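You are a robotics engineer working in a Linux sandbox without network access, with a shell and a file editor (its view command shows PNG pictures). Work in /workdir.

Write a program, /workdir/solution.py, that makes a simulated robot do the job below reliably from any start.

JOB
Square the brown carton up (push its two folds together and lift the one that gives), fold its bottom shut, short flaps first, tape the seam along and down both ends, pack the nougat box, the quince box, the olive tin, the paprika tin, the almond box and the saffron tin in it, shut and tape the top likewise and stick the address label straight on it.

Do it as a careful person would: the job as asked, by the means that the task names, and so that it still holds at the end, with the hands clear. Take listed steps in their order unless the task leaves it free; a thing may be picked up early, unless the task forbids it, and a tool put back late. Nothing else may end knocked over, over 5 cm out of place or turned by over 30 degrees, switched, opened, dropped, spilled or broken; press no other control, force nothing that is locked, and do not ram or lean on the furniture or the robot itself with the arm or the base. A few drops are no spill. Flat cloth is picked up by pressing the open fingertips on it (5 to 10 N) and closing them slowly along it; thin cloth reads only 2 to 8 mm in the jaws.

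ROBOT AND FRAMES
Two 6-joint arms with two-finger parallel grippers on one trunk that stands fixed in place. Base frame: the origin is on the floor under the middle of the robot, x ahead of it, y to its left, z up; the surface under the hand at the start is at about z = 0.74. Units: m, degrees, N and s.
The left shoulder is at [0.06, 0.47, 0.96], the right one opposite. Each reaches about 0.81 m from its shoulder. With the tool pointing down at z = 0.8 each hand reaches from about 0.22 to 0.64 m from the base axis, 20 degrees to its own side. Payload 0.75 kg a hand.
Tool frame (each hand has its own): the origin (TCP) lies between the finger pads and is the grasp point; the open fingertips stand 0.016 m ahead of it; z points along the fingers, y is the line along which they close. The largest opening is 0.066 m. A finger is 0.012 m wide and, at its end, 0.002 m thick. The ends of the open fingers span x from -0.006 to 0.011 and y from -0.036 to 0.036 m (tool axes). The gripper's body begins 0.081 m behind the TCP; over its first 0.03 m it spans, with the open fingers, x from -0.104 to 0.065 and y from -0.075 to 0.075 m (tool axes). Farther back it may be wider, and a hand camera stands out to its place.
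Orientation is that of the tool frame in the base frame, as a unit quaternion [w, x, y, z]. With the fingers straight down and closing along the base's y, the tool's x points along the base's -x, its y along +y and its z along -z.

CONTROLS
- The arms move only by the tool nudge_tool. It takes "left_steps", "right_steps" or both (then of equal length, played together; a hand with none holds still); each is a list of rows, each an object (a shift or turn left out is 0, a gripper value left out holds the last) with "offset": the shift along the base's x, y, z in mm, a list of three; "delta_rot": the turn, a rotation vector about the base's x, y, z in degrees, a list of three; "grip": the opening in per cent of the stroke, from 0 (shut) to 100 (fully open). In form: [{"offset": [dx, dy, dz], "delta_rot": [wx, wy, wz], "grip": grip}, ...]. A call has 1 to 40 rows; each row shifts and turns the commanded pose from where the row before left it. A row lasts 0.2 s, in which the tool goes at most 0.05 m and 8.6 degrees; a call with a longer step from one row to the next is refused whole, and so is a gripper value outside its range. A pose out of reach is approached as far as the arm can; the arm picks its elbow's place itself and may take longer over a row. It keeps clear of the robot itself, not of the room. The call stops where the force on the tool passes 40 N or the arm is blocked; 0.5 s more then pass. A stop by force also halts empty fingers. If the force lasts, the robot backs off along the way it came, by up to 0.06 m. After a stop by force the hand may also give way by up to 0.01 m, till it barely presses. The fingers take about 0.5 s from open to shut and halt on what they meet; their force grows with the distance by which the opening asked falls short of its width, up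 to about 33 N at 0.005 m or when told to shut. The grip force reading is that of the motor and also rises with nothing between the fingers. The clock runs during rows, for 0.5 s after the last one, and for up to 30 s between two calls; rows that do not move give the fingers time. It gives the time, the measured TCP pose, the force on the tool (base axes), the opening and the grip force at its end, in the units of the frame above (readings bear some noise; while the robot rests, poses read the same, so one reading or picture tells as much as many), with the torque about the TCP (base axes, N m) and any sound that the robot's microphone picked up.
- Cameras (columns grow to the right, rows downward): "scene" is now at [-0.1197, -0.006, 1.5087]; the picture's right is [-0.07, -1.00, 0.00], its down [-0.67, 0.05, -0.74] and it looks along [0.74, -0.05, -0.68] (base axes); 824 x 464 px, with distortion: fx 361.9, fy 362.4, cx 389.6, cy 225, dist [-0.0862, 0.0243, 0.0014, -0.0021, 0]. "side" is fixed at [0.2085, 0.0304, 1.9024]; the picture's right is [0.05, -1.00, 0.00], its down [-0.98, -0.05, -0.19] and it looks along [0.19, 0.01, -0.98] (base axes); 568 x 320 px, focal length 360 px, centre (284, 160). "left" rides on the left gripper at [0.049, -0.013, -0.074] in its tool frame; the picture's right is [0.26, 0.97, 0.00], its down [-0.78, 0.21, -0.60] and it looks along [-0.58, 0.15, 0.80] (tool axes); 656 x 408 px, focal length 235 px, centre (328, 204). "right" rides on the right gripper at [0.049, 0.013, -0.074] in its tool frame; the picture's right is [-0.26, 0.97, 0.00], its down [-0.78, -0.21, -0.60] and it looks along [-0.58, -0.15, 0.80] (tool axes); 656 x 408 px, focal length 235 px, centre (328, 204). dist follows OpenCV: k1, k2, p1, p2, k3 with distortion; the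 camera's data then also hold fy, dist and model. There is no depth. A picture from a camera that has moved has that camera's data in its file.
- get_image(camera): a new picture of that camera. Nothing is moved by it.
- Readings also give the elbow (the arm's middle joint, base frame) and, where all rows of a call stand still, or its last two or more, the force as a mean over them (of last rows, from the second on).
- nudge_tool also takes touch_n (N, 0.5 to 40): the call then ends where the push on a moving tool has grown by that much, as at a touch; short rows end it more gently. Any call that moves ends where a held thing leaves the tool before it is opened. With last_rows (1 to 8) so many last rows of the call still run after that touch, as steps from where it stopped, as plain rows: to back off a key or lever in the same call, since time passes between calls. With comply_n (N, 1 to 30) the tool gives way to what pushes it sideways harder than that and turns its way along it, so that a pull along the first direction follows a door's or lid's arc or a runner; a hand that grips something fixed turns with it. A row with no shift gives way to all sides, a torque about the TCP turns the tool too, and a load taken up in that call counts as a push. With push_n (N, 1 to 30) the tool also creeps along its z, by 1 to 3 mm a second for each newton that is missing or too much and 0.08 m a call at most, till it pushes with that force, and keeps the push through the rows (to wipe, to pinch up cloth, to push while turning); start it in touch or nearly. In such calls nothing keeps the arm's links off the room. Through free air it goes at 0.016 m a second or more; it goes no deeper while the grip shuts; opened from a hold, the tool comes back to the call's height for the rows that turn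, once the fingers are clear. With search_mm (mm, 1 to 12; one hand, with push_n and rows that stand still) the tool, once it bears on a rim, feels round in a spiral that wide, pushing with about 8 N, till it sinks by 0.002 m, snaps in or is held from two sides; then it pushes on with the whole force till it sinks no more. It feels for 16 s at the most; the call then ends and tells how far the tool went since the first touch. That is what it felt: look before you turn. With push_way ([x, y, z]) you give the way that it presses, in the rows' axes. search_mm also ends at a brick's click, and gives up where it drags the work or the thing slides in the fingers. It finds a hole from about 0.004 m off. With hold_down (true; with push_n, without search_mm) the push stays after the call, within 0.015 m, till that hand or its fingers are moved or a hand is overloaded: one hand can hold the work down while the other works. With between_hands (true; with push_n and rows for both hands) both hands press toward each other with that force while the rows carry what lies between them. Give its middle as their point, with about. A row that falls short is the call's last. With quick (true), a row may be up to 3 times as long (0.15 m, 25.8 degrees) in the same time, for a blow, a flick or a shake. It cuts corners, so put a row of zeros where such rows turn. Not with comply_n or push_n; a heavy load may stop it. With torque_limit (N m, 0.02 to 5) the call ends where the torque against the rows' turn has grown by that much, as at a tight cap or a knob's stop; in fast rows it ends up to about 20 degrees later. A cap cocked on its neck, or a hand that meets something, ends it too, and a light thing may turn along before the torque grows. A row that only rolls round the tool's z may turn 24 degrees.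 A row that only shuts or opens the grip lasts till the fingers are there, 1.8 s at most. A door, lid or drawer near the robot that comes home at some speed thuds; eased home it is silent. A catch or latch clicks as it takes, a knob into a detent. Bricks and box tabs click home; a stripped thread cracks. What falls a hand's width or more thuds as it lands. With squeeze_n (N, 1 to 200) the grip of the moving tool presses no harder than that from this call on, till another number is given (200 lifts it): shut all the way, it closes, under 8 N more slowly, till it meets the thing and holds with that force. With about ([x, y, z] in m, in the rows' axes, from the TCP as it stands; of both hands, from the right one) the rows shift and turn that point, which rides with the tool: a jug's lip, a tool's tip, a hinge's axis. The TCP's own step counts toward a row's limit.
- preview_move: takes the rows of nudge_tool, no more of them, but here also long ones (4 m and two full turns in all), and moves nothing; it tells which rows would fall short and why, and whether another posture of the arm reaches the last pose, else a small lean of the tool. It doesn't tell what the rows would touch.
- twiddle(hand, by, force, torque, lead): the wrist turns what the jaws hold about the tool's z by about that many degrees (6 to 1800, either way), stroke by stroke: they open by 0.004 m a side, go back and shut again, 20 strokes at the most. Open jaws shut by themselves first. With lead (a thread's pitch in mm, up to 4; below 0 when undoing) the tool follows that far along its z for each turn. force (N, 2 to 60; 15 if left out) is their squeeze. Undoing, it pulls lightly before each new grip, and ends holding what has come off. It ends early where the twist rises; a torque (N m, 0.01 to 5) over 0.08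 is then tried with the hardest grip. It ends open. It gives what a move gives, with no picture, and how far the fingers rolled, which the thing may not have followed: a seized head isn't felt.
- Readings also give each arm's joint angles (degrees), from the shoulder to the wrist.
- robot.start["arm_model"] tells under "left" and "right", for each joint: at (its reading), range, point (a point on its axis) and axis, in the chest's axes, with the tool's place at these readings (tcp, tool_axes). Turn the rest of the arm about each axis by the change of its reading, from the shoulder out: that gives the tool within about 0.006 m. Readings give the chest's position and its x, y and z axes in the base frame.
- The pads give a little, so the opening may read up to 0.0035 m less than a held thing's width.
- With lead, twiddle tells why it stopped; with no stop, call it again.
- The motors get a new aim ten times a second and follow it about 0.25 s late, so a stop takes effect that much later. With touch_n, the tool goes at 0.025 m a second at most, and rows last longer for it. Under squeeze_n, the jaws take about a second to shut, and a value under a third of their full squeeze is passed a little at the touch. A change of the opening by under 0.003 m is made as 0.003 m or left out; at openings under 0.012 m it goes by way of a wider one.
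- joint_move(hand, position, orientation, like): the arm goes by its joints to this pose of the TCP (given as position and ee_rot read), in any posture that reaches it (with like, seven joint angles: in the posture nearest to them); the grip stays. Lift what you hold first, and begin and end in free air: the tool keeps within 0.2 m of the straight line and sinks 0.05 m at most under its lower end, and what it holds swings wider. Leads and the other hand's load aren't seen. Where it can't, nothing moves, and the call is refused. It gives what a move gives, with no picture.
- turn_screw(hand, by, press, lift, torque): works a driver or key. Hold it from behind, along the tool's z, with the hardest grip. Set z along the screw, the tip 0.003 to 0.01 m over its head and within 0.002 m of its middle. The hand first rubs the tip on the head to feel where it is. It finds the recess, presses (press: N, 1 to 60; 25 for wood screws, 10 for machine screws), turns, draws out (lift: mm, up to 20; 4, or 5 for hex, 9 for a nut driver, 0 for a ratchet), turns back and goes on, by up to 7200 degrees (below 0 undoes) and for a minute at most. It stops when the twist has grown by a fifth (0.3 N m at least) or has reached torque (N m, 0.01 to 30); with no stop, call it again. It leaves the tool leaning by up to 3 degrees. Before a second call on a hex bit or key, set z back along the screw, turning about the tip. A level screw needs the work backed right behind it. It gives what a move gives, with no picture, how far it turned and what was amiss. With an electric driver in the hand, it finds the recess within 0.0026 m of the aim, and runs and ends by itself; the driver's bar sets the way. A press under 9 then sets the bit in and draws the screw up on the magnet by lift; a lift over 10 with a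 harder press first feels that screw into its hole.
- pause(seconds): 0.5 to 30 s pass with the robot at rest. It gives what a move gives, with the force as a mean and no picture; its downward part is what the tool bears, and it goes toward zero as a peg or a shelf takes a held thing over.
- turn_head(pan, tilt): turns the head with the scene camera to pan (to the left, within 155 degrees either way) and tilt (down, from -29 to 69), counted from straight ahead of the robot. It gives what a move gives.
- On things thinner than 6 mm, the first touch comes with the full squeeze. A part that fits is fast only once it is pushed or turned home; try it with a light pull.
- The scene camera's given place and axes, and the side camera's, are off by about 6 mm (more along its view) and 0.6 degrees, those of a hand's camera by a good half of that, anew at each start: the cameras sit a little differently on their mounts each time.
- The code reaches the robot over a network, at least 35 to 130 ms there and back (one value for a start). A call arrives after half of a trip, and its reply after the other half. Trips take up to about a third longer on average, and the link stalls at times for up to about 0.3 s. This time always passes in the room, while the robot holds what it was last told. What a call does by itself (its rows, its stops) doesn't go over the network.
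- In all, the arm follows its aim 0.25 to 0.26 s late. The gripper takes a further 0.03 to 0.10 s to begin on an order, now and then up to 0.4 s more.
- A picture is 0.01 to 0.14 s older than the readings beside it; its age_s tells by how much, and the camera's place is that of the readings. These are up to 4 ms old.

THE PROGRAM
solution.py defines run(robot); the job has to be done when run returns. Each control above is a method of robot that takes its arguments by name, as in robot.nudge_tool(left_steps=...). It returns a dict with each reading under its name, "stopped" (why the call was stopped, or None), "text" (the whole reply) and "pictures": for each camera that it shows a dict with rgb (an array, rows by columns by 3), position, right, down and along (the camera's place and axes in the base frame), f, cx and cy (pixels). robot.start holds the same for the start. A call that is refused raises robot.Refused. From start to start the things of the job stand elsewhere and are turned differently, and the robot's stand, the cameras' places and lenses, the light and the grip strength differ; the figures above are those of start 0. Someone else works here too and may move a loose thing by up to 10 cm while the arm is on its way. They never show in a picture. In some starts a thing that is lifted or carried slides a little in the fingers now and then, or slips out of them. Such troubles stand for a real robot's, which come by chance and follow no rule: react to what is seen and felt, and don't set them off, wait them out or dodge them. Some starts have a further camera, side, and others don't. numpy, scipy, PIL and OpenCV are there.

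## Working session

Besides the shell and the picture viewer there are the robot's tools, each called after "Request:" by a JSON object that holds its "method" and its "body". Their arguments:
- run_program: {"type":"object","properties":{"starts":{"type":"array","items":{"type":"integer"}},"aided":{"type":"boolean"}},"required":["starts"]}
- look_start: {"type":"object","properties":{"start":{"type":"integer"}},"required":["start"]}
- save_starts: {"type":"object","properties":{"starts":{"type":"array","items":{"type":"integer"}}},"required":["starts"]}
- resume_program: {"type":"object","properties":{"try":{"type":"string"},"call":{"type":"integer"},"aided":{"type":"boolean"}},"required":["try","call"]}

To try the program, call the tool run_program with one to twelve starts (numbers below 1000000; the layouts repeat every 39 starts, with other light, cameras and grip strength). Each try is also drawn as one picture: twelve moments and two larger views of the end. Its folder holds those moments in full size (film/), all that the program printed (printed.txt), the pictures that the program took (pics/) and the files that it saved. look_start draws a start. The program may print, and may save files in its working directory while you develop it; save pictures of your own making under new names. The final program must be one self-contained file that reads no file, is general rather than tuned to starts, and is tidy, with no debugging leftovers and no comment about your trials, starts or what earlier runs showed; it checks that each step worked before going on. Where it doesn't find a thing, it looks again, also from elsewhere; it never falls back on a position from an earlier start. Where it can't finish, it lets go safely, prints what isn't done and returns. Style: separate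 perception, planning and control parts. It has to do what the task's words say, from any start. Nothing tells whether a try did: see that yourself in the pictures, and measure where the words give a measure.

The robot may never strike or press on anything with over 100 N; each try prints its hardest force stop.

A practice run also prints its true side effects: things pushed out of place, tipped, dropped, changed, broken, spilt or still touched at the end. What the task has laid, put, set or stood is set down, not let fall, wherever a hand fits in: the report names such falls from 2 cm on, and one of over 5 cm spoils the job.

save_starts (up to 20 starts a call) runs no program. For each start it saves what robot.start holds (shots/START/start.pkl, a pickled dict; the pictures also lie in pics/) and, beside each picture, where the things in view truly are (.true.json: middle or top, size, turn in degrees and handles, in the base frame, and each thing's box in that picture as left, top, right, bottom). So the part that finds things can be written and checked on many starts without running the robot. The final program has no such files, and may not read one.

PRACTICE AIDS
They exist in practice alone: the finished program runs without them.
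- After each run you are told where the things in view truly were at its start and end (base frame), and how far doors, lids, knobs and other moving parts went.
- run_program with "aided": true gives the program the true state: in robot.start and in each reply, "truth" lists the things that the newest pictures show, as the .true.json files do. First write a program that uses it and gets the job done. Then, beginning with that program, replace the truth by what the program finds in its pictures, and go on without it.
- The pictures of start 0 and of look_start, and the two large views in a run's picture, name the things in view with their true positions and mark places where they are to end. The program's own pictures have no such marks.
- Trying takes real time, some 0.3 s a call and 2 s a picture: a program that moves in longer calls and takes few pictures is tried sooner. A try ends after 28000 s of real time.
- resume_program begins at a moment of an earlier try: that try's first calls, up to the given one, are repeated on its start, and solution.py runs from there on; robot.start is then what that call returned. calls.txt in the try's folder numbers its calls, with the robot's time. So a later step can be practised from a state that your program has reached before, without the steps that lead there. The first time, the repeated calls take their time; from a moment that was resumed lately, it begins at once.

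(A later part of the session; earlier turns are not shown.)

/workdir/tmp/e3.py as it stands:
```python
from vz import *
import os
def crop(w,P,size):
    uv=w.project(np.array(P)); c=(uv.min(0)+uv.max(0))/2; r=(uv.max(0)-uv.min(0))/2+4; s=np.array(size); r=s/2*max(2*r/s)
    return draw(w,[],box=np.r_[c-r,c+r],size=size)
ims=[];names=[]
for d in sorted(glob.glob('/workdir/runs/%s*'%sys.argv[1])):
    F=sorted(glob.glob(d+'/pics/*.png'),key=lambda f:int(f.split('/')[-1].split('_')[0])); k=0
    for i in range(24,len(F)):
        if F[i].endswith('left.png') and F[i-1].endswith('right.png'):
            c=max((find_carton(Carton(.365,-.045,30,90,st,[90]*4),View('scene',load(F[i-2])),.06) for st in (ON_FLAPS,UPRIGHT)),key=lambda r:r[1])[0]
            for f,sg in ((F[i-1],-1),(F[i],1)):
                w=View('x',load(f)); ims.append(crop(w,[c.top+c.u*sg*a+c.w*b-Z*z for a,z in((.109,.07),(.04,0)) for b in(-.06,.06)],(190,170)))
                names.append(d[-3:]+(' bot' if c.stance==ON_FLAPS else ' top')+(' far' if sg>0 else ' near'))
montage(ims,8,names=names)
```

View /workdir/tmp/a.png

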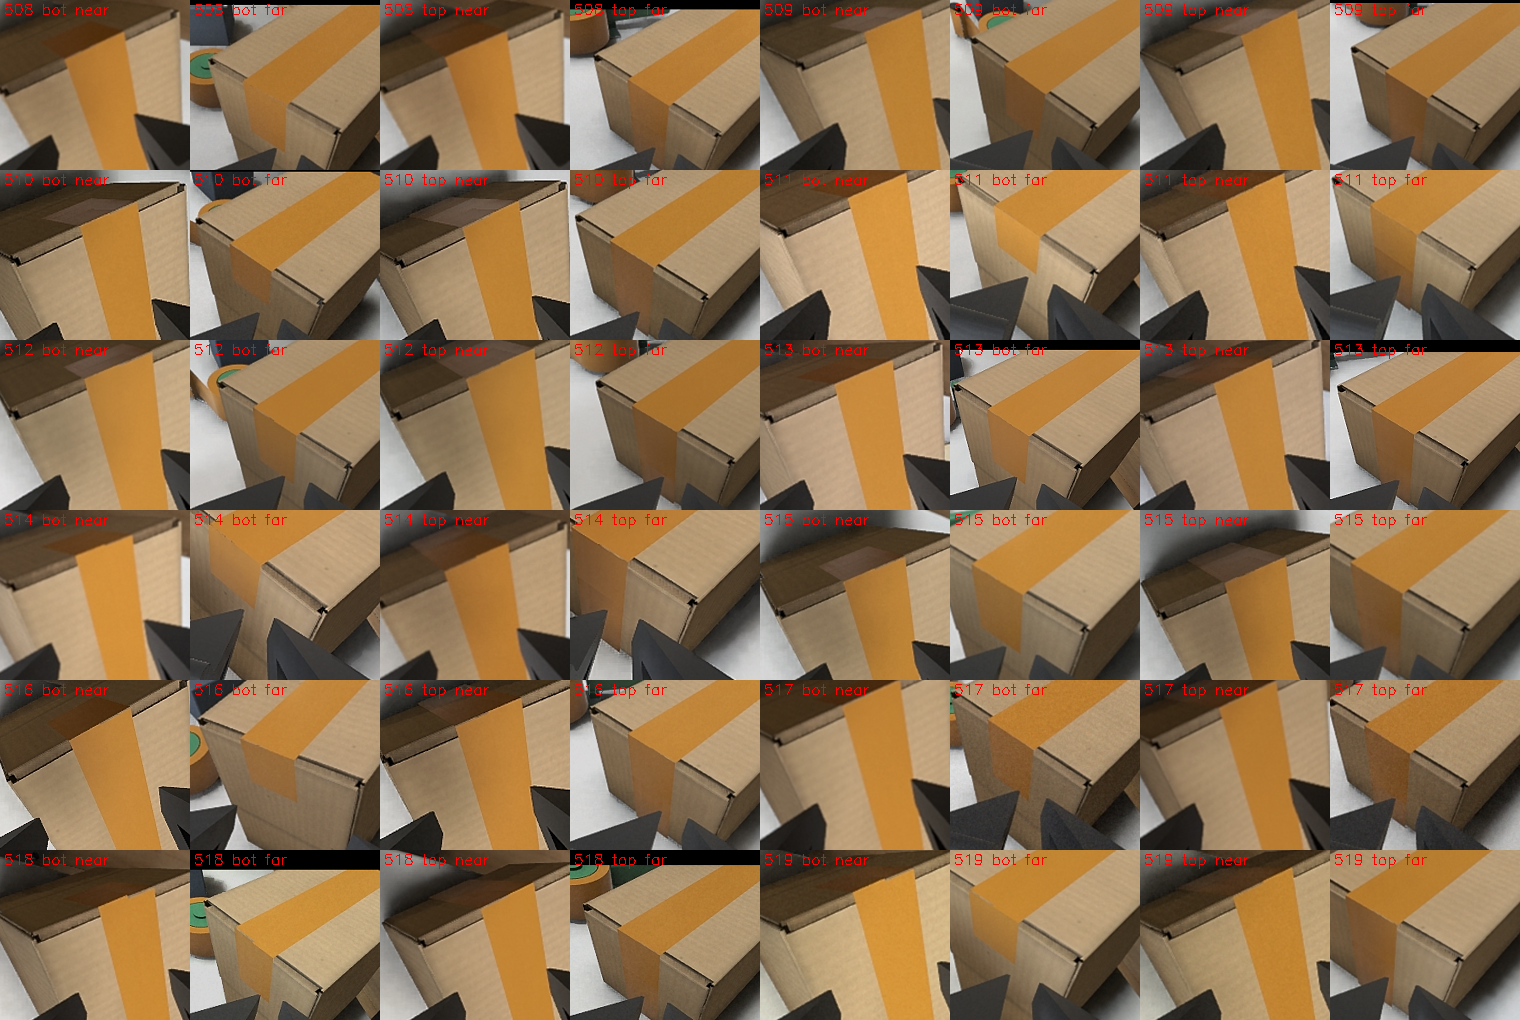

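Request:
{"method": "run_program", "body": {"starts": [520,521,522,523,524,525,526,527,528,550,551,555]}}

```text
start 520: the program ran to its end; ended at 1138 s after 596 calls; force stops 0; side effects: none; picture: runs/141_start520/film.png
truly, at the start (base frame, m): brown carton middle [0.432, -0.013, 0.742], turned -77.0 degrees; nougat box middle [0.423, 0.295, 0.762], turned 88.0 degrees; brown carton inside top [0.391, -0.023, 0.813], turned -77.0 degrees; quince box middle [0.501, 0.24, 0.767], turned 88.0 degrees; olive tin middle [0.504, 0.344, 0.765], turned 88.0 degrees; paprika tin middle [0.581, 0.228, 0.77], turned 88.0 degrees; almond box middle [0.584, 0.342, 0.768], turned 88.0 degrees; saffron tin middle [0.647, 0.283, 0.762], turned 88.0 degrees; address label middle [0.498, -0.527, 0.815], turned -108.0 degrees; brown carton back bottom flap middle [0.383, -0.169, 0.751], turned to 0.0 degrees (shut 90.0, open 0.0); brown carton front bottom flap middle [0.35, -0.033, 0.742], turned to 0.0 degrees (shut 90.0, open 0.0); brown carton left bottom flap middle [0.346, 0.002, 0.748], turned to 0.0 degrees (shut 90.0, open 0.0); brown carton back wall middle [0.464, -0.15, 0.751], turned to 178.0 degrees (shut 90.0, open 0.0); brown carton left wall middle [0.424, 0.021, 0.748], turned to 2.0 degrees (shut 90.0, open 0.0); goods board middle [0.523, 0.292, 0.745], turned 88.0 degrees; brown carton back top flap middle [0.546, -0.13, 0.751], turned to 0.0 degrees (shut 90.0, open 0.0)
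truly, at the end (base frame, m): brown carton middle [0.329, 0.021, 0.79], turned 29.0 degrees; nougat box middle [0.419, -0.016, 0.759], turned 118.0 degrees; quince box middle [0.381, -0.069, 0.76], turned 119.0 degrees; olive tin middle [0.305, -0.05, 0.762], turned 117.0 degrees; paprika tin middle [0.347, -0.004, 0.763], turned 119.0 degrees; almond box middle [0.378, -0.067, 0.795], turned 120.0 degrees; saffron tin middle [0.345, -0.003, 0.795], turned 117.0 degrees; address label middle [0.383, -0.073, 0.84], turned -61.0 degrees; label feeder middle [0.534, -0.539, 0.777], turned -108.0 degrees; green tape gun middle [0.502, -0.373, 0.769], turned -4.0 degrees; goods board middle [0.523, 0.292, 0.745], turned 88.0 degrees
truly, parts that move: brown carton back bottom flap turns from 90 (shut) to 0 (open) degrees: 0 at the start, -9.2 to 90.5 on the way, 90 at the end; brown carton front bottom flap turns from 90 (shut) to 0 (open) degrees: 0 at the start, -1.7 to 90.5 on the way, 90 at the end; brown carton left bottom flap turns from 90 (shut) to 0 (open) degrees: 0 at the start, 0 to 140.1 on the way, 89.7 at the end; brown carton back wall turns from 90 (shut) to 0 (open) degrees: 178 at the start, 45 to 178 on the way, 90.2 at the end; brown carton left wall turns from 90 (shut) to 0 (open) degrees: 2 at the start, 2 to 135 on the way, 89.8 at the end; brown carton back top flap turns from 90 (shut) to 0 (open) degrees: 0 at the start, -122 to 90.6 on the way, 90.5 at the end; brown carton front top flap turns from 90 (shut) to 0 (open) degrees: 0 at the start, -125.5 to 90.6 on the way, 90.5 at the end; brown carton left top flap turns from 90 (shut) to 0 (open) degrees: 0 at the start, 0 to 138 on the way, 92 at the end

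start 521: the program ran to its end; ended at 1536 s after 823 calls; force stops 0; side effects: none; picture: runs/141_start521/film.png
truly, at the start (base frame, m): brown carton middle [0.46, 0.067, 0.742], turned -98.0 degrees; nougat box middle [0.54, 0.489, 0.762], turned -28.0 degrees; brown carton inside top [0.418, 0.073, 0.813], turned -98.0 degrees; quince box middle [0.456, 0.443, 0.767], turned -28.0 degrees; olive tin middle [0.547, 0.394, 0.765], turned -28.0 degrees; paprika tin middle [0.409, 0.378, 0.77], turned -28.0 degrees; almond box middle [0.509, 0.323, 0.768], turned -28.0 degrees; saffron tin middle [0.429, 0.294, 0.762], turned -28.0 degrees; address label middle [0.517, -0.44, 0.815], turned -121.0 degrees; goods board middle [0.492, 0.401, 0.745], turned -28.0 degrees; brown carton back bottom flap middle [0.358, -0.06, 0.751], turned to 0.0 degrees (shut 90.0, open 0.0); brown carton front bottom flap middle [0.377, 0.078, 0.742], turned to 0.0 degrees (shut 90.0, open 0.0); brown carton back wall middle [0.441, -0.072, 0.751], turned to 178.0 degrees (shut 90.0, open 0.0); brown carton left bottom flap middle [0.385, 0.112, 0.748], turned to 0.0 degrees (shut 90.0, open 0.0); brown carton left wall middle [0.465, 0.102, 0.748], turned to 2.0 degrees (shut 90.0, open 0.0); brown carton back top flap middle [0.524, -0.083, 0.751], turned to 0.0 degrees (shut 90.0, open 0.0)
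truly, at the end (base frame, m): brown carton middle [0.403, -0.105, 0.79], turned -152.0 degrees; nougat box middle [0.317, -0.063, 0.759], turned 117.0 degrees; quince box middle [0.356, -0.019, 0.76], turned -63.0 degrees; olive tin middle [0.434, -0.031, 0.762], turned 118.0 degrees; paprika tin middle [0.388, -0.074, 0.763], turned 118.0 degrees; almond box middle [0.357, -0.017, 0.795], turned -64.0 degrees; saffron tin middle [0.389, -0.083, 0.795], turned -63.0 degrees; address label middle [0.39, -0.073, 0.84], turned -62.0 degrees; label feeder middle [0.55, -0.46, 0.777], turned -121.0 degrees; goods board middle [0.492, 0.401, 0.745], turned -28.0 degrees; green tape gun middle [0.551, -0.256, 0.769], turned 15.0 degrees
truly, parts that move: brown carton back bottom flap turns from 90 (shut) to 0 (open) degrees: 0 at the start, -9 to 90.6 on the way, 90 at the end; brown carton front bottom flap turns from 90 (shut) to 0 (open) degrees: 0 at the start, -2 to 90.6 on the way, 90 at the end; brown carton back wall turns from 90 (shut) to 0 (open) degrees: 178 at the start, 45 to 178 on the way, 90.3 at the end; brown carton left bottom flap turns from 90 (shut) to 0 (open) degrees: 0 at the start, 0 to 138.4 on the way, 89.7 at the end; brown carton left wall turns from 90 (shut) to 0 (open) degrees: 2 at the start, 2 to 135 on the way, 89.7 at the end; brown carton back top flap turns from 90 (shut) to 0 (open) degrees: 0 at the start, -122.8 to 90.7 on the way, 90.3 at the end; brown carton left top flap turns from 90 (shut) to 0 (open) degrees: 0 at the start, -1.1 to 138.9 on the way, 90.1 at the end; brown carton front top flap turns from 90 (shut) to 0 (open) degrees: 0 at the start, -126 to 90.7 on the way, 90.3 at the end

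start 522: the program ran to its end; ended at 1218 s after 605 calls; force stops 0; side effects: none; picture: runs/141_start522/film.png
truly, at the start (base frame, m): brown carton middle [0.383, 0.17, 0.742], turned -70.0 degrees; nougat box middle [0.626, 0.499, 0.762], turned -95.0 degrees; brown carton inside top [0.343, 0.156, 0.813], turned -70.0 degrees; quince box middle [0.552, 0.559, 0.767], turned -95.0 degrees; olive tin middle [0.542, 0.455, 0.765], turned -95.0 degrees; paprika tin middle [0.473, 0.576, 0.77], turned -95.0 degrees; almond box middle [0.462, 0.463, 0.768], turned -95.0 degrees; saffron tin middle [0.404, 0.525, 0.762], turned -95.0 degrees; address label middle [0.452, -0.326, 0.815], turned -112.0 degrees; brown carton back bottom flap middle [0.351, 0.01, 0.751], turned to 0.0 degrees (shut 90.0, open 0.0); brown carton front bottom flap middle [0.304, 0.142, 0.742], turned to 0.0 degrees (shut 90.0, open 0.0); brown carton back wall middle [0.43, 0.038, 0.751], turned to 178.0 degrees (shut 90.0, open 0.0); brown carton left bottom flap middle [0.295, 0.176, 0.748], turned to 0.0 degrees (shut 90.0, open 0.0); brown carton left wall middle [0.371, 0.203, 0.748], turned to 2.0 degrees (shut 90.0, open 0.0); brown carton back top flap middle [0.509, 0.066, 0.751], turned to 0.0 degrees (shut 90.0, open 0.0); green tape gun middle [0.423, -0.159, 0.769], turned 2.0 degrees
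truly, at the end (base frame, m): brown carton middle [0.335, 0.104, 0.79], turned 29.0 degrees; nougat box middle [0.426, 0.065, 0.759], turned 118.0 degrees; brown carton inside top [0.37, 0.042, 0.748], turned 29.0 degrees; quince box middle [0.387, 0.014, 0.76], turned 118.0 degrees; olive tin middle [0.312, 0.027, 0.762], turned -61.0 degrees; paprika tin middle [0.354, 0.078, 0.763], turned 120.0 degrees; almond box middle [0.389, 0.013, 0.795], turned 119.0 degrees; saffron tin middle [0.354, 0.08, 0.795], turned -61.0 degrees; address label middle [0.389, 0.009, 0.841], turned -61.0 degrees; label feeder middle [0.487, -0.34, 0.777], turned -112.0 degrees; goods board middle [0.527, 0.509, 0.745], turned -95.0 degrees
truly, parts that move: brown carton back bottom flap turns from 90 (shut) to 0 (open) degrees: 0 at the start, -9.4 to 90.6 on the way, 90 at the end; brown carton front bottom flap turns from 90 (shut) to 0 (open) degrees: 0 at the start, -1.5 to 90.5 on the way, 90 at the end; brown carton back wall turns from 90 (shut) to 0 (open) degrees: 178 at the start, 45 to 178 on the way, 90.6 at the end; brown carton left bottom flap turns from 90 (shut) to 0 (open) degrees: 0 at the start, 0 to 134.6 on the way, 89.7 at the end; brown carton left wall turns from 90 (shut) to 0 (open) degrees: 2 at the start, 2 to 135 on the way, 89.4 at the end; brown carton back top flap turns from 90 (shut) to 0 (open) degrees: 0 at the start, -126.7 to 90.5 on the way, 90.4 at the end; brown carton left top flap turns from 90 (shut) to 0 (open) degrees: 0 at the start, 0 to 138.7 on the way, 91 at the end; brown carton front top flap turns from 90 (shut) to 0 (open) degrees: 0 at the start, -122.6 to 90.5 on the way, 90.4 at the end

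start 523: the program ran to its end; ended at 1240 s after 608 calls; force stops 0; side effects: none; picture: runs/141_start523/film.png
truly, at the start (base frame, m): brown carton middle [0.449, 0.137, 0.742], turned -103.0 degrees; nougat box middle [0.313, 0.413, 0.762], turned 88.0 degrees; brown carton inside top [0.408, 0.147, 0.813], turned -103.0 degrees; quince box middle [0.391, 0.359, 0.767], turned 88.0 degrees; olive tin middle [0.395, 0.463, 0.765], turned 88.0 degrees; paprika tin middle [0.471, 0.346, 0.77], turned 88.0 degrees; almond box middle [0.474, 0.46, 0.768], turned 88.0 degrees; saffron tin middle [0.537, 0.401, 0.762], turned 88.0 degrees; address label middle [0.395, -0.37, 0.815], turned -122.0 degrees; brown carton back bottom flap middle [0.335, 0.021, 0.751], turned to 0.0 degrees (shut 90.0, open 0.0); brown carton back wall middle [0.417, 0.001, 0.751], turned to 178.0 degrees (shut 90.0, open 0.0); goods board middle [0.413, 0.41, 0.745], turned 88.0 degrees; brown carton front bottom flap middle [0.368, 0.157, 0.742], turned to 0.0 degrees (shut 90.0, open 0.0); brown carton left bottom flap middle [0.38, 0.19, 0.748], turned to 0.0 degrees (shut 90.0, open 0.0); brown carton left wall middle [0.457, 0.171, 0.748], turned to 2.0 degrees (shut 90.0, open 0.0); brown carton back top flap middle [0.498, -0.018, 0.751], turned to 0.0 degrees (shut 90.0, open 0.0)
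truly, at the end (base frame, m): brown carton middle [0.337, 0.019, 0.79], turned 28.0 degrees; nougat box middle [0.427, -0.022, 0.759], turned 117.0 degrees; quince box middle [0.386, -0.071, 0.76], turned -63.0 degrees; olive tin middle [0.311, -0.054, 0.762], turned -59.0 degrees; paprika tin middle [0.35, -0.008, 0.763], turned 117.0 degrees; almond box middle [0.386, -0.072, 0.795], turned 118.0 degrees; saffron tin middle [0.35, -0.009, 0.795], turned -62.0 degrees; address label middle [0.39, -0.072, 0.84], turned -63.0 degrees; label feeder middle [0.427, -0.39, 0.777], turned -122.0 degrees; goods board middle [0.413, 0.41, 0.745], turned 88.0 degrees; green tape gun middle [0.417, -0.231, 0.769], turned 13.0 degrees
truly, parts that move: brown carton back bottom flap turns from 90 (shut) to 0 (open) degrees: 0 at the start, -8.6 to 90.6 on the way, 90 at the end; brown carton back wall turns from 90 (shut) to 0 (open) degrees: 178 at the start, 45 to 178 on the way, 90.2 at the end; brown carton front bottom flap turns from 90 (shut) to 0 (open) degrees: 0 at the start, -1.5 to 90.6 on the way, 90 at the end; brown carton left bottom flap turns from 90 (shut) to 0 (open) degrees: 0 at the start, 0 to 141.7 on the way, 89.7 at the end; brown carton left wall turns from 90 (shut) to 0 (open) degrees: 2 at the start, 2 to 135 on the way, 89.8 at the end; brown carton back top flap turns from 90 (shut) to 0 (open) degrees: 0 at the start, -128.7 to 90.8 on the way, 90.7 at the end; brown carton front top flap turns from 90 (shut) to 0 (open) degrees: 0 at the start, -122.9 to 90.8 on the way, 90.7 at the end; brown carton left top flap turns from 90 (shut) to 0 (open) degrees: 0 at the start, -0.2 to 139.4 on the way, 94.6 at the end

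start 524: the program ran to its end; ended at 1221 s after 626 calls; force stops 0; side effects: none; picture: runs/141_start524/film.png
truly, at the start (base frame, m): brown carton middle [0.406, 0.068, 0.742], turned -90.0 degrees; nougat box middle [0.415, 0.449, 0.762], turned 79.0 degrees; brown carton inside top [0.363, 0.068, 0.813], turned -90.0 degrees; quince box middle [0.484, 0.383, 0.767], turned 79.0 degrees; olive tin middle [0.503, 0.485, 0.765], turned 79.0 degrees; paprika tin middle [0.56, 0.358, 0.77], turned 79.0 degrees; almond box middle [0.582, 0.469, 0.768], turned 79.0 degrees; saffron tin middle [0.634, 0.401, 0.762], turned 79.0 degrees; address label middle [0.437, -0.415, 0.815], turned -90.0 degrees; brown carton back bottom flap middle [0.322, -0.072, 0.751], turned to 0.0 degrees (shut 90.0, open 0.0); brown carton back wall middle [0.405, -0.072, 0.751], turned to 178.0 degrees (shut 90.0, open 0.0); brown carton front bottom flap middle [0.322, 0.068, 0.742], turned to 0.0 degrees (shut 90.0, open 0.0); brown carton left bottom flap middle [0.326, 0.103, 0.748], turned to 0.0 degrees (shut 90.0, open 0.0); brown carton left wall middle [0.406, 0.103, 0.748], turned to 2.0 degrees (shut 90.0, open 0.0); brown carton back top flap middle [0.489, -0.072, 0.751], turned to 0.0 degrees (shut 90.0, open 0.0); goods board middle [0.513, 0.43, 0.745], turned 79.0 degrees
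truly, at the end (base frame, m): brown carton middle [0.334, 0.02, 0.79], turned 29.0 degrees; nougat box middle [0.422, -0.019, 0.759], turned 119.0 degrees; quince box middle [0.385, -0.069, 0.76], turned 120.0 degrees; olive tin middle [0.309, -0.049, 0.762], turned -60.0 degrees; paprika tin middle [0.35, -0.006, 0.763], turned 118.0 degrees; almond box middle [0.385, -0.067, 0.795], turned -61.0 degrees; saffron tin middle [0.351, -0.005, 0.795], turned -62.0 degrees; address label middle [0.389, -0.071, 0.84], turned -60.0 degrees; label feeder middle [0.475, -0.415, 0.777], turned -90.0 degrees; goods board middle [0.513, 0.43, 0.745], turned 79.0 degrees; green tape gun middle [0.426, -0.262, 0.769], turned 1.0 degrees
truly, parts that move: brown carton back bottom flap turns from 90 (shut) to 0 (open) degrees: 0 at the start, -9.1 to 90.7 on the way, 90 at the end; brown carton back wall turns from 90 (shut) to 0 (open) degrees: 178 at the start, 45 to 178 on the way, 90.5 at the end; brown carton front bottom flap turns from 90 (shut) to 0 (open) degrees: 0 at the start, -2.1 to 90.8 on the way, 90 at the end; brown carton left bottom flap turns from 90 (shut) to 0 (open) degrees: 0 at the start, 0 to 141.8 on the way, 89.7 at the end; brown carton left wall turns from 90 (shut) to 0 (open) degrees: 2 at the start, 2 to 135 on the way, 89.5 at the end; brown carton back top flap turns from 90 (shut) to 0 (open) degrees: 0 at the start, -127.9 to 90.7 on the way, 90.6 at the end; brown carton front top flap turns from 90 (shut) to 0 (open) degrees: 0 at the start, -124.5 to 90.7 on the way, 90.5 at the end; brown carton left top flap turns from 90 (shut) to 0 (open) degrees: 0 at the start, 0 to 139.1 on the way, 93 at the end

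start 525: the program ran to its end; ended at 1239 s after 627 calls; force stops 0; side effects: none; picture: runs/141_start525/film.png
truly, at the start (base frame, m): nougat box middle [0.538, 0.22, 0.762], turned 164.0 degrees; brown carton inside top [0.43, -0.011, 0.813], turned -111.0 degrees; quince box middle [0.61, 0.282, 0.767], turned 164.0 degrees; olive tin middle [0.51, 0.311, 0.765], turned 164.0 degrees; paprika tin middle [0.641, 0.356, 0.77], turned 164.0 degrees; almond box middle [0.532, 0.388, 0.768], turned 164.0 degrees; saffron tin middle [0.604, 0.434, 0.762], turned 164.0 degrees; address label middle [0.479, -0.486, 0.815], turned -103.0 degrees; brown carton back bottom flap middle [0.34, -0.126, 0.751], turned to 0.0 degrees (shut 90.0, open 0.0); brown carton front bottom flap middle [0.391, 0.004, 0.742], turned to 0.0 degrees (shut 90.0, open 0.0); brown carton left bottom flap middle [0.407, 0.036, 0.748], turned to 0.0 degrees (shut 90.0, open 0.0); brown carton back wall middle [0.419, -0.156, 0.751], turned to 178.0 degrees (shut 90.0, open 0.0); brown carton left wall middle [0.482, 0.007, 0.748], turned to 2.0 degrees (shut 90.0, open 0.0); brown carton back top flap middle [0.497, -0.186, 0.751], turned to 0.0 degrees (shut 90.0, open 0.0); brown carton front top flap middle [0.547, -0.056, 0.742], turned to 0.0 degrees (shut 90.0, open 0.0); brown carton left top flap middle [0.556, -0.022, 0.748], turned to 0.0 degrees (shut 90.0, open 0.0)
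truly, at the end (base frame, m): brown carton middle [0.332, 0.016, 0.79], turned 30.0 degrees; nougat box middle [0.421, -0.027, 0.759], turned 121.0 degrees; brown carton inside top [0.368, -0.046, 0.748], turned 30.0 degrees; quince box middle [0.382, -0.076, 0.76], turned 119.0 degrees; olive tin middle [0.311, -0.062, 0.762], turned 117.0 degrees; paprika tin middle [0.348, -0.019, 0.763], turned 121.0 degrees; almond box middle [0.381, -0.076, 0.795], turned -61.0 degrees; saffron tin middle [0.349, -0.013, 0.795], turned 117.0 degrees; address label middle [0.388, -0.076, 0.84], turned -60.0 degrees; label feeder middle [0.516, -0.495, 0.777], turned -103.0 degrees; green tape gun middle [0.55, -0.3, 0.769], turned 5.0 degrees; goods board middle [0.565, 0.316, 0.745], turned 164.0 degrees
truly, parts that move: brown carton back bottom flap turns from 90 (shut) to 0 (open) degrees: 0 at the start, -9.9 to 90.7 on the way, 90 at the end; brown carton front bottom flap turns from 90 (shut) to 0 (open) degrees: 0 at the start, -1 to 90.7 on the way, 90 at the end; brown carton left bottom flap turns from 90 (shut) to 0 (open) degrees: 0 at the start, 0 to 144.7 on the way, 89.7 at the end; brown carton back wall turns from 90 (shut) to 0 (open) degrees: 178 at the start, 45 to 178 on the way, 89.8 at the end; brown carton left wall turns from 90 (shut) to 0 (open) degrees: 2 at the start, 2 to 135 on the way, 90.2 at the end; brown carton back top flap turns from 90 (shut) to 0 (open) degrees: 0 at the start, -124.9 to 90.6 on the way, 90.5 at the end; brown carton front top flap turns from 90 (shut) to 0 (open) degrees: 0 at the start, -120.8 to 90.7 on the way, 90.5 at the end; brown carton left top flap turns from 90 (shut) to 0 (open) degrees: 0 at the start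, 0 to 139.2 on the way, 92.5 at the end

start 526: the program ran to its end; ended at 1018 s after 510 calls; force stops 0; side effects: none; picture: runs/141_start526/film.png
truly, at the start (base frame, m): brown carton middle [0.456, 0.076, 0.742], turned -95.0 degrees; nougat box middle [0.66, 0.345, 0.762], turned -144.0 degrees; brown carton inside top [0.414, 0.08, 0.813], turned -95.0 degrees; quince box middle [0.655, 0.44, 0.767], turned -144.0 degrees; olive tin middle [0.571, 0.379, 0.765], turned -144.0 degrees; paprika tin middle [0.616, 0.511, 0.77], turned -144.0 degrees; almond box middle [0.524, 0.444, 0.768], turned -144.0 degrees; saffron tin middle [0.532, 0.529, 0.762], turned -144.0 degrees; address label middle [0.514, -0.417, 0.815], turned -103.0 degrees; brown carton back bottom flap middle [0.361, -0.056, 0.751], turned to 0.0 degrees (shut 90.0, open 0.0); brown carton front bottom flap middle [0.372, 0.083, 0.742], turned to 0.0 degrees (shut 90.0, open 0.0); brown carton left bottom flap middle [0.379, 0.118, 0.748], turned to 0.0 degrees (shut 90.0, open 0.0); brown carton back wall middle [0.444, -0.063, 0.751], turned to 178.0 degrees (shut 90.0, open 0.0); brown carton left wall middle [0.459, 0.111, 0.748], turned to 2.0 degrees (shut 90.0, open 0.0); brown carton back top flap middle [0.528, -0.07, 0.751], turned to 0.0 degrees (shut 90.0, open 0.0); brown carton front top flap middle [0.539, 0.069, 0.742], turned to 0.0 degrees (shut 90.0, open 0.0)
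truly, at the end (base frame, m): brown carton middle [0.314, 0.023, 0.79], turned 30.0 degrees; nougat box middle [0.402, -0.017, 0.759], turned 119.0 degrees; quince box middle [0.364, -0.069, 0.76], turned 119.0 degrees; olive tin middle [0.292, -0.052, 0.762], turned 119.0 degrees; paprika tin middle [0.329, -0.01, 0.763], turned 125.0 degrees; almond box middle [0.364, -0.068, 0.795], turned 118.0 degrees; saffron tin middle [0.33, -0.004, 0.795], turned 121.0 degrees; address label middle [0.368, -0.067, 0.84], turned -61.0 degrees; label feeder middle [0.551, -0.425, 0.777], turned -103.0 degrees; green tape gun middle [0.493, -0.252, 0.769], turned -1.0 degrees; goods board middle [0.601, 0.426, 0.745], turned -144.0 degrees
truly, parts that move: brown carton back bottom flap turns from 90 (shut) to 0 (open) degrees: 0 at the start, -8.9 to 90.7 on the way, 90 at the end; brown carton front bottom flap turns from 90 (shut) to 0 (open) degrees: 0 at the start, -2.3 to 90.7 on the way, 90 at the end; brown carton left bottom flap turns from 90 (shut) to 0 (open) degrees: 0 at the start, 0 to 142.4 on the way, 89.7 at the end; brown carton back wall turns from 90 (shut) to 0 (open) degrees: 178 at the start, 45 to 178 on the way, 90.4 at the end; brown carton left wall turns from 90 (shut) to 0 (open) degrees: 2 at the start, 2 to 135 on the way, 89.6 at the end; brown carton back top flap turns from 90 (shut) to 0 (open) degrees: 0 at the start, -121.8 to 90.6 on the way, 90.5 at the end; brown carton front top flap turns from 90 (shut) to 0 (open) degrees: 0 at the start, -122.7 to 90.6 on the way, 90.5 at the end; brown carton left top flap turns from 90 (shut) to 0 (open) degrees: 0 at the start, 0 to 139.2 on the way, 92.3 at the end

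start 527: the program ran to its end; ended at 1079 s after 551 calls; force stops 0; side effects: none; picture: runs/141_start527/film.png
truly, at the start (base frame, m): brown carton middle [0.4, 0.159, 0.742], turned -77.0 degrees; nougat box middle [0.425, 0.405, 0.762], turned 97.0 degrees; brown carton inside top [0.359, 0.149, 0.813], turned -77.0 degrees; quince box middle [0.511, 0.363, 0.767], turned 97.0 degrees; olive tin middle [0.498, 0.466, 0.765], turned 97.0 degrees; paprika tin middle [0.591, 0.363, 0.77], turned 97.0 degrees; almond box middle [0.578, 0.476, 0.768], turned 97.0 degrees; saffron tin middle [0.648, 0.427, 0.762], turned 97.0 degrees; address label middle [0.421, -0.459, 0.815], turned -69.0 degrees; brown carton back bottom flap middle [0.35, 0.003, 0.751], turned to 0.0 degrees (shut 90.0, open 0.0); brown carton back wall middle [0.432, 0.022, 0.751], turned to 178.0 degrees (shut 90.0, open 0.0); brown carton front bottom flap middle [0.319, 0.14, 0.742], turned to 0.0 degrees (shut 90.0, open 0.0); brown carton back top flap middle [0.514, 0.041, 0.751], turned to 0.0 degrees (shut 90.0, open 0.0); brown carton left bottom flap middle [0.314, 0.175, 0.748], turned to 0.0 degrees (shut 90.0, open 0.0); brown carton left wall middle [0.392, 0.193, 0.748], turned to 2.0 degrees (shut 90.0, open 0.0); brown carton front top flap middle [0.482, 0.178, 0.742], turned to 0.0 degrees (shut 90.0, open 0.0)
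truly, at the end (base frame, m): brown carton middle [0.334, 0.021, 0.79], turned 28.0 degrees; nougat box middle [0.421, -0.018, 0.759], turned 116.0 degrees; brown carton inside top [0.368, -0.042, 0.748], turned 28.0 degrees; quince box middle [0.383, -0.068, 0.76], turned 119.0 degrees; olive tin middle [0.306, -0.051, 0.762], turned 117.0 degrees; paprika tin middle [0.347, -0.008, 0.763], turned 118.0 degrees; almond box middle [0.382, -0.071, 0.795], turned 119.0 degrees; saffron tin middle [0.346, -0.008, 0.795], turned 126.0 degrees; address label middle [0.386, -0.074, 0.84], turned -62.0 degrees; label feeder middle [0.457, -0.445, 0.777], turned -69.0 degrees; green tape gun middle [0.44, -0.284, 0.769], turned -5.0 degrees; goods board middle [0.524, 0.417, 0.745], turned 97.0 degrees
truly, parts that move: brown carton back bottom flap turns from 90 (shut) to 0 (open) degrees: 0 at the start, -8.7 to 90.5 on the way, 90 at the end; brown carton back wall turns from 90 (shut) to 0 (open) degrees: 178 at the start, 45 to 178 on the way, 90.1 at the end; brown carton front bottom flap turns from 90 (shut) to 0 (open) degrees: 0 at the start, -2.4 to 90.5 on the way, 90 at the end; brown carton back top flap turns from 90 (shut) to 0 (open) degrees: 0 at the start, -128.2 to 90.7 on the way, 90.6 at the end; brown carton left bottom flap turns from 90 (shut) to 0 (open) degrees: 0 at the start, 0 to 141.3 on the way, 89.7 at the end; brown carton left wall turns from 90 (shut) to 0 (open) degrees: 2 at the start, 2 to 135 on the way, 89.9 at the end; brown carton front top flap turns from 90 (shut) to 0 (open) degrees: 0 at the start, -123.2 to 90.7 on the way, 90.6 at the end; brown carton left top flap turns from 90 (shut) to 0 (open) degrees: 0 at the start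, 0 to 139 on the way, 93.2 at the end

start 528: the program ran to its end; ended at 1195 s after 607 calls; force stops 0; side effects: none; picture: runs/141_start528/film.png
truly, at the start (base frame, m): brown carton middle [0.433, 0.027, 0.742], turned -82.0 degrees; nougat box middle [0.494, 0.258, 0.762], turned 168.0 degrees; brown carton inside top [0.391, 0.021, 0.813], turned -82.0 degrees; quince box middle [0.562, 0.325, 0.767], turned 168.0 degrees; olive tin middle [0.461, 0.347, 0.765], turned 168.0 degrees; paprika tin middle [0.589, 0.401, 0.77], turned 168.0 degrees; almond box middle [0.478, 0.425, 0.768], turned 168.0 degrees; saffron tin middle [0.547, 0.476, 0.762], turned 168.0 degrees; address label middle [0.419, -0.497, 0.815], turned -66.0 degrees; goods board middle [0.516, 0.356, 0.745], turned 168.0 degrees; brown carton back bottom flap middle [0.371, -0.124, 0.751], turned to 0.0 degrees (shut 90.0, open 0.0); brown carton front bottom flap middle [0.35, 0.015, 0.742], turned to 0.0 degrees (shut 90.0, open 0.0); brown carton left bottom flap middle [0.349, 0.05, 0.748], turned to 0.0 degrees (shut 90.0, open 0.0); brown carton back wall middle [0.454, -0.111, 0.751], turned to 178.0 degrees (shut 90.0, open 0.0); brown carton left wall middle [0.428, 0.062, 0.748], turned to 2.0 degrees (shut 90.0, open 0.0); brown carton back top flap middle [0.537, -0.099, 0.751], turned to 0.0 degrees (shut 90.0, open 0.0)
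truly, at the end (base frame, m): brown carton middle [0.33, 0.022, 0.79], turned 30.0 degrees; nougat box middle [0.418, -0.018, 0.759], turned 118.0 degrees; brown carton inside top [0.366, -0.04, 0.748], turned 30.0 degrees; quince box middle [0.38, -0.069, 0.76], turned 119.0 degrees; paprika tin middle [0.348, -0.007, 0.763], turned 121.0 degrees; almond box middle [0.382, -0.07, 0.795], turned 121.0 degrees; saffron tin middle [0.342, 0.0, 0.795], turned -59.0 degrees; address label middle [0.383, -0.071, 0.84], turned -60.0 degrees; label feeder middle [0.454, -0.482, 0.777], turned -66.0 degrees; green tape gun middle [0.488, -0.297, 0.769], turned -3.0 degrees; goods board middle [0.516, 0.356, 0.745], turned 168.0 degrees
truly, parts that move: brown carton back bottom flap turns from 90 (shut) to 0 (open) degrees: 0 at the start, -9.7 to 90.5 on the way, 90 at the end; brown carton front bottom flap turns from 90 (shut) to 0 (open) degrees: 0 at the start, -2.2 to 90.6 on the way, 90 at the end; brown carton left bottom flap turns from 90 (shut) to 0 (open) degrees: 0 at the start, 0 to 138.2 on the way, 89.7 at the end; brown carton back wall turns from 90 (shut) to 0 (open) degrees: 178 at the start, 45 to 178 on the way, 90.4 at the end; brown carton left wall turns from 90 (shut) to 0 (open) degrees: 2 at the start, 2 to 135 on the way, 89.6 at the end; brown carton back top flap turns from 90 (shut) to 0 (open) degrees: 0 at the start, -124.5 to 90.8 on the way, 90.7 at the end; brown carton front top flap turns from 90 (shut) to 0 (open) degrees: 0 at the start, -123.7 to 90.8 on the way, 90.7 at the end; brown carton left top flap turns from 90 (shut) to 0 (open) degrees: 0 at the start, -0.1 to 139 on the way, 94.4 at the end

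start 550: the program ran to its end; ended at 1217 s after 603 calls; force stops 0; side effects: none; picture: runs/141_start550/film.png
truly, at the start (base frame, m): brown carton middle [0.457, -0.043, 0.742], turned -86.0 degrees; nougat box middle [0.488, 0.174, 0.762], turned -157.0 degrees; brown carton inside top [0.415, -0.046, 0.813], turned -86.0 degrees; quince box middle [0.505, 0.267, 0.767], turned -157.0 degrees; olive tin middle [0.41, 0.227, 0.765], turned -157.0 degrees; paprika tin middle [0.484, 0.345, 0.77], turned -157.0 degrees; almond box middle [0.379, 0.301, 0.768], turned -157.0 degrees; saffron tin middle [0.407, 0.382, 0.762], turned -157.0 degrees; address label middle [0.416, -0.535, 0.815], turned -108.0 degrees; brown carton front bottom flap middle [0.373, -0.049, 0.742], turned to 0.0 degrees (shut 90.0, open 0.0); brown carton left bottom flap middle [0.374, -0.013, 0.748], turned to 0.0 degrees (shut 90.0, open 0.0); brown carton back bottom flap middle [0.382, -0.188, 0.751], turned to 0.0 degrees (shut 90.0, open 0.0); brown carton left wall middle [0.454, -0.008, 0.748], turned to 2.0 degrees (shut 90.0, open 0.0); brown carton back wall middle [0.466, -0.183, 0.751], turned to 178.0 degrees (shut 90.0, open 0.0); goods board middle [0.45, 0.266, 0.745], turned -157.0 degrees; brown carton left top flap middle [0.534, -0.003, 0.748], turned to 0.0 degrees (shut 90.0, open 0.0)
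truly, at the end (base frame, m): brown carton middle [0.329, 0.018, 0.79], turned 29.0 degrees; nougat box middle [0.416, -0.024, 0.759], turned -63.0 degrees; quince box middle [0.376, -0.072, 0.76], turned -61.0 degrees; paprika tin middle [0.343, -0.008, 0.763], turned -62.0 degrees; saffron tin middle [0.341, -0.007, 0.795], turned -62.0 degrees; address label middle [0.382, -0.076, 0.84], turned -63.0 degrees; label feeder middle [0.452, -0.546, 0.777], turned -108.0 degrees; green tape gun middle [0.455, -0.354, 0.769], turned -5.0 degrees; goods board middle [0.45, 0.266, 0.745], turned -157.0 degrees
truly, parts that move: brown carton front bottom flap turns from 90 (shut) to 0 (open) degrees: 0 at the start, -1.6 to 90.5 on the way, 90 at the end; brown carton left bottom flap turns from 90 (shut) to 0 (open) degrees: 0 at the start, 0 to 144.3 on the way, 89.7 at the end; brown carton back bottom flap turns from 90 (shut) to 0 (open) degrees: 0 at the start, -9.9 to 90.5 on the way, 90 at the end; brown carton left wall turns from 90 (shut) to 0 (open) degrees: 2 at the start, 2 to 135 on the way, 89.4 at the end; brown carton back wall turns from 90 (shut) to 0 (open) degrees: 178 at the start, 45 to 178 on the way, 90.6 at the end; brown carton left top flap turns from 90 (shut) to 0 (open) degrees: 0 at the start, 0 to 139.1 on the way, 91.4 at the end; brown carton front top flap turns from 90 (shut) to 0 (open) degrees: 0 at the start, -122.2 to 90.6 on the way, 90.4 at the end; brown carton back top flap turns from 90 (shut) to 0 (open) degrees: 0 at the start, -125.9 to 90.6 on the way, 90.4 at the end

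start 551: the program ran to its end; ended at 1151 s after 562 calls; force stops 0; side effects: none; picture: runs/141_start551/film.png
truly, at the start (base frame, m): brown carton middle [0.439, 0.016, 0.742], turned -106.0 degrees; nougat box middle [0.361, 0.262, 0.762], turned 131.0 degrees; brown carton inside top [0.399, 0.028, 0.813], turned -106.0 degrees; quince box middle [0.455, 0.275, 0.767], turned 131.0 degrees; olive tin middle [0.387, 0.354, 0.765], turned 131.0 degrees; paprika tin middle [0.522, 0.321, 0.77], turned 131.0 degrees; almond box middle [0.447, 0.406, 0.768], turned 131.0 degrees; saffron tin middle [0.533, 0.406, 0.762], turned 131.0 degrees; address label middle [0.38, -0.476, 0.815], turned -87.0 degrees; goods board middle [0.436, 0.328, 0.745], turned 131.0 degrees; brown carton back bottom flap middle [0.32, -0.095, 0.751], turned to 0.0 degrees (shut 90.0, open 0.0); brown carton back wall middle [0.401, -0.118, 0.751], turned to 178.0 degrees (shut 90.0, open 0.0); brown carton front bottom flap middle [0.359, 0.039, 0.742], turned to 0.0 degrees (shut 90.0, open 0.0); brown carton left bottom flap middle [0.372, 0.072, 0.748], turned to 0.0 degrees (shut 90.0, open 0.0); brown carton left wall middle [0.449, 0.05, 0.748], turned to 2.0 degrees (shut 90.0, open 0.0); brown carton back top flap middle [0.481, -0.141, 0.751], turned to 0.0 degrees (shut 90.0, open 0.0)
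truly, at the end (base frame, m): brown carton middle [0.336, 0.021, 0.79], turned 30.0 degrees; nougat box middle [0.427, -0.01, 0.759], turned -58.0 degrees; brown carton inside top [0.372, -0.041, 0.748], turned 30.0 degrees; quince box middle [0.39, -0.065, 0.76], turned 121.0 degrees; olive tin middle [0.313, -0.05, 0.762], turned -59.0 degrees; paprika tin middle [0.353, -0.005, 0.763], turned 120.0 degrees; almond box middle [0.389, -0.065, 0.795], turned 121.0 degrees; saffron tin middle [0.351, -0.001, 0.795], turned -59.0 degrees; address label middle [0.392, -0.074, 0.84], turned -60.0 degrees; label feeder middle [0.418, -0.475, 0.777], turned -87.0 degrees; green tape gun middle [0.413, -0.304, 0.769], turned -4.0 degrees; goods board middle [0.436, 0.328, 0.745], turned 131.0 degrees
truly, parts that move: brown carton back bottom flap turns from 90 (shut) to 0 (open) degrees: 0 at the start, -10.5 to 90.6 on the way, 90 at the end; brown carton back wall turns from 90 (shut) to 0 (open) degrees: 178 at the start, 45 to 178 on the way, 90.3 at the end; brown carton front bottom flap turns from 90 (shut) to 0 (open) degrees: 0 at the start, -1.6 to 90.6 on the way, 90 at the end; brown carton left bottom flap turns from 90 (shut) to 0 (open) degrees: 0 at the start, 0 to 138.9 on the way, 89.7 at the end; brown carton left wall turns from 90 (shut) to 0 (open) degrees: 2 at the start, 2 to 135 on the way, 89.7 at the end; brown carton back top flap turns from 90 (shut) to 0 (open) degrees: 0 at the start, -128 to 90.6 on the way, 90.5 at the end; brown carton left top flap turns from 90 (shut) to 0 (open) degrees: 0 at the start, -0.1 to 139.3 on the way, 92.6 at the end; brown carton front top flap turns from 90 (shut) to 0 (open) degrees: 0 at the start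, -123.5 to 90.6 on the way, 90.5 at the end

start 555: the program ran to its end; ended at 1183 s after 591 calls; force stops 0; side effects: none; picture: runs/141_start555/film.png
truly, at the start (base frame, m): brown carton middle [0.437, 0.085, 0.742], turned -92.0 degrees; nougat box middle [0.601, 0.29, 0.762], turned -180.0 degrees; brown carton inside top [0.395, 0.087, 0.813], turned -92.0 degrees; quince box middle [0.652, 0.37, 0.767], turned -180.0 degrees; olive tin middle [0.548, 0.369, 0.765], turned -180.0 degrees; paprika tin middle [0.661, 0.45, 0.77], turned -180.0 degrees; almond box middle [0.547, 0.449, 0.768], turned -180.0 degrees; saffron tin middle [0.604, 0.514, 0.762], turned -180.0 degrees; address label middle [0.417, -0.436, 0.815], turned -74.0 degrees; brown carton back bottom flap middle [0.348, -0.052, 0.751], turned to 0.0 degrees (shut 90.0, open 0.0); brown carton left bottom flap middle [0.358, 0.123, 0.748], turned to 0.0 degrees (shut 90.0, open 0.0); brown carton back wall middle [0.432, -0.055, 0.751], turned to 178.0 degrees (shut 90.0, open 0.0); brown carton front bottom flap middle [0.353, 0.088, 0.742], turned to 0.0 degrees (shut 90.0, open 0.0); brown carton left wall middle [0.438, 0.12, 0.748], turned to 2.0 degrees (shut 90.0, open 0.0); goods board middle [0.6, 0.39, 0.745], turned -180.0 degrees; brown carton back top flap middle [0.515, -0.058, 0.751], turned to 0.0 degrees (shut 90.0, open 0.0)
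truly, at the end (base frame, m): brown carton middle [0.336, 0.021, 0.79], turned 29.0 degrees; nougat box middle [0.421, -0.017, 0.759], turned 118.0 degrees; brown carton inside top [0.371, -0.042, 0.748], turned 29.0 degrees; quince box middle [0.383, -0.068, 0.76], turned 119.0 degrees; olive tin middle [0.31, -0.046, 0.762], turned 121.0 degrees; paprika tin middle [0.354, -0.012, 0.763], turned 119.0 degrees; almond box middle [0.389, -0.071, 0.795], turned 120.0 degrees; saffron tin middle [0.348, -0.007, 0.795], turned 119.0 degrees; address label middle [0.383, -0.07, 0.84], turned -59.0 degrees; label feeder middle [0.454, -0.426, 0.777], turned -74.0 degrees; green tape gun middle [0.506, -0.263, 0.769], turned -2.0 degrees; goods board middle [0.6, 0.39, 0.745], turned -180.0 degrees
truly, parts that move: brown carton back bottom flap turns from 90 (shut) to 0 (open) degrees: 0 at the start, -9.7 to 90.7 on the way, 90 at the end; brown carton left bottom flap turns from 90 (shut) to 0 (open) degrees: 0 at the start, 0 to 139.5 on the way, 89.7 at the end; brown carton back wall turns from 90 (shut) to 0 (open) degrees: 178 at the start, 45 to 178 on the way, 90.3 at the end; brown carton front bottom flap turns from 90 (shut) to 0 (open) degrees: 0 at the start, -3.1 to 90.7 on the way, 90 at the end; brown carton left wall turns from 90 (shut) to 0 (open) degrees: 2 at the start, 2 to 135 on the way, 89.7 at the end; brown carton back top flap turns from 90 (shut) to 0 (open) degrees: 0 at the start, -125 to 90.9 on the way, 90.8 at the end; brown carton front top flap turns from 90 (shut) to 0 (open) degrees: 0 at the start, -124.6 to 90.9 on the way, 90.7 at the end; brown carton left top flap turns from 90 (shut) to 0 (open) degrees: 0 at the start,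 0 to 139.2 on the way, 95.7 at the end
```

```bash
cd /workdir && export PYTHONPATH=dev:tmp:$PYTHONPATH OMP_NUM_THREADS=1 && wc -c runs/141_*/printed.txt | tail -13 | tr '\n' ' '; cat tmp/e5.py; python3 tmp/e5.py 141 && cp tmp/a.png tmp/a5.png; python3 tmp/e4.py 141 && cp tmp/a.png tmp/a4.png; python3 tmp/e3.py 141 && cp tmp/a.png tmp/a3.png; for d in runs/141_*; do echo -n "${d: -3} "; ls $d/pics | grep png | sort -n | sed 's/.*_\(.\)[a-z]*.png/\1/' | tr -d '\n'; echo; done
```

```text
0 runs/141_start520/printed.txt 0 runs/141_start521/printed.txt 0 runs/141_start522/printed.txt 0 runs/141_start523/printed.txt 0 runs/141_start524/printed.txt 0 runs/141_start525/printed.txt 0 runs/141_start526/printed.txt 0 runs/141_start527/printed.txt 0 runs/141_start528/printed.txt 0 runs/141_start550/printed.txt 0 runs/141_start551/printed.txt 0 runs/141_start555/printed.txt 0 total from vz import *
import re
ims=[];names=[]
for d in sorted(glob.glob('/workdir/runs/%s*'%sys.argv[1])):
    F=sorted(glob.glob(d+'/pics/*.png'),key=lambda f:int(f.split('/')[-1].split('_')[0])); F=[f for f in F if 'side' not in f]; s=''.join(f.split('_')[-1][0] for f in F)
    I=[m.end()-1 for m in re.finditer('lls',s) if m.start()>30]
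    for i in ([I[2],I[4]] if d[-3:] in sys.argv[2:] else [])+[I[-1]+1]:
        w=View('scene',load(F[i])); u=w.project(vec(.42,.12,.79)); ims.append(draw(w,[],box=(u[0]-150,u[1]-75,u[0]+150,u[1]+75),size=(380,190))); names.append(d[-3:])
montage(ims,4,names=names)
520 lrsssllllllllrrrrrrrrssrssssssssssssssssssssssssssrssrlssssssssllsllllsllsllsllllsllslllslllssssssssssssssssssssssrssrlrrsss
521 lrsssllllllllrrrrrrrrssrssssssssssssssssssssssssssrssrlssssssssllsllslllsllslllslllssllllsssssssssssssssssssssssssrssrlsssssssssssssssssrssrlsssssssssssssssssssssssssssssssrssrlrrsss
522 lrsssllllllllrrrrrrrrssrsrsssssssssssssssssssssssssssssrssrlssssssssllsllslllsllslllslllsssssssssssssssssssssrssrlrrssssssssr
523 lrsssllllllllrrrrrrrrssrsrsssssssssssssssssssssssssssssssrssrlssssssssllsllssllllslllsllslllslllsssssssssssssssssssssssrssrlrrsss
524 lrsssllllllllrrrrrrrrssrssssssssssssssssssssssssssssssssssssssrssrlssssssssllsllsllssllllsllsllslllsssssssssssssssssssssrssrlrrsss
525 lrsssllllllllrrrrrrrrssrssssssssssssssssssssssssssssssssssrssssrlssssssssllsllsllslllsllsllllsllllsllllssssssssssssssssssssssssrssrlrrsss
526 lrsssllllllllrrrrrrrrssrssssssssssssssssssssssssssrssrlssssssssllsllsllsllsllsllssssssssssssssssssrssrlrrsss
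527 lrsssllllllllrrrrrrrrssrssssssssssssssssssssssssssrssrlssssssssllsllsllsllllsllsllslllssssssssssssssssssssrssrlrrsss
528 lrsssllllllllrrrrrrrrssrssssssssssssssssssssssssssssssssssssssrssrlssssssssllsllsllsllsllslllssssssssssssssssssssrssrlrrsss
550 lrsssllllllllrrrrrrrrssrsssssssssssssssssssssssssssssssssssrssrlssssssssllsllsllsllssllllsllsllsssssssssssssssssssssssssrssrlrrsss
551 lrsssllllllllrrrrrrrrssrssssssssssssssssssssssssssssssrssrlssssssssllsllllsllsllsllsllslllssssssssssssssssssssssrssrlrrsss
555 lrsssllllllllrrrrrrrrssrssssssssssssssssssssssssssssssssrssrlssssssssllsllsllsllsllsllsssssssssssssssssssssrssrlrrsss
```

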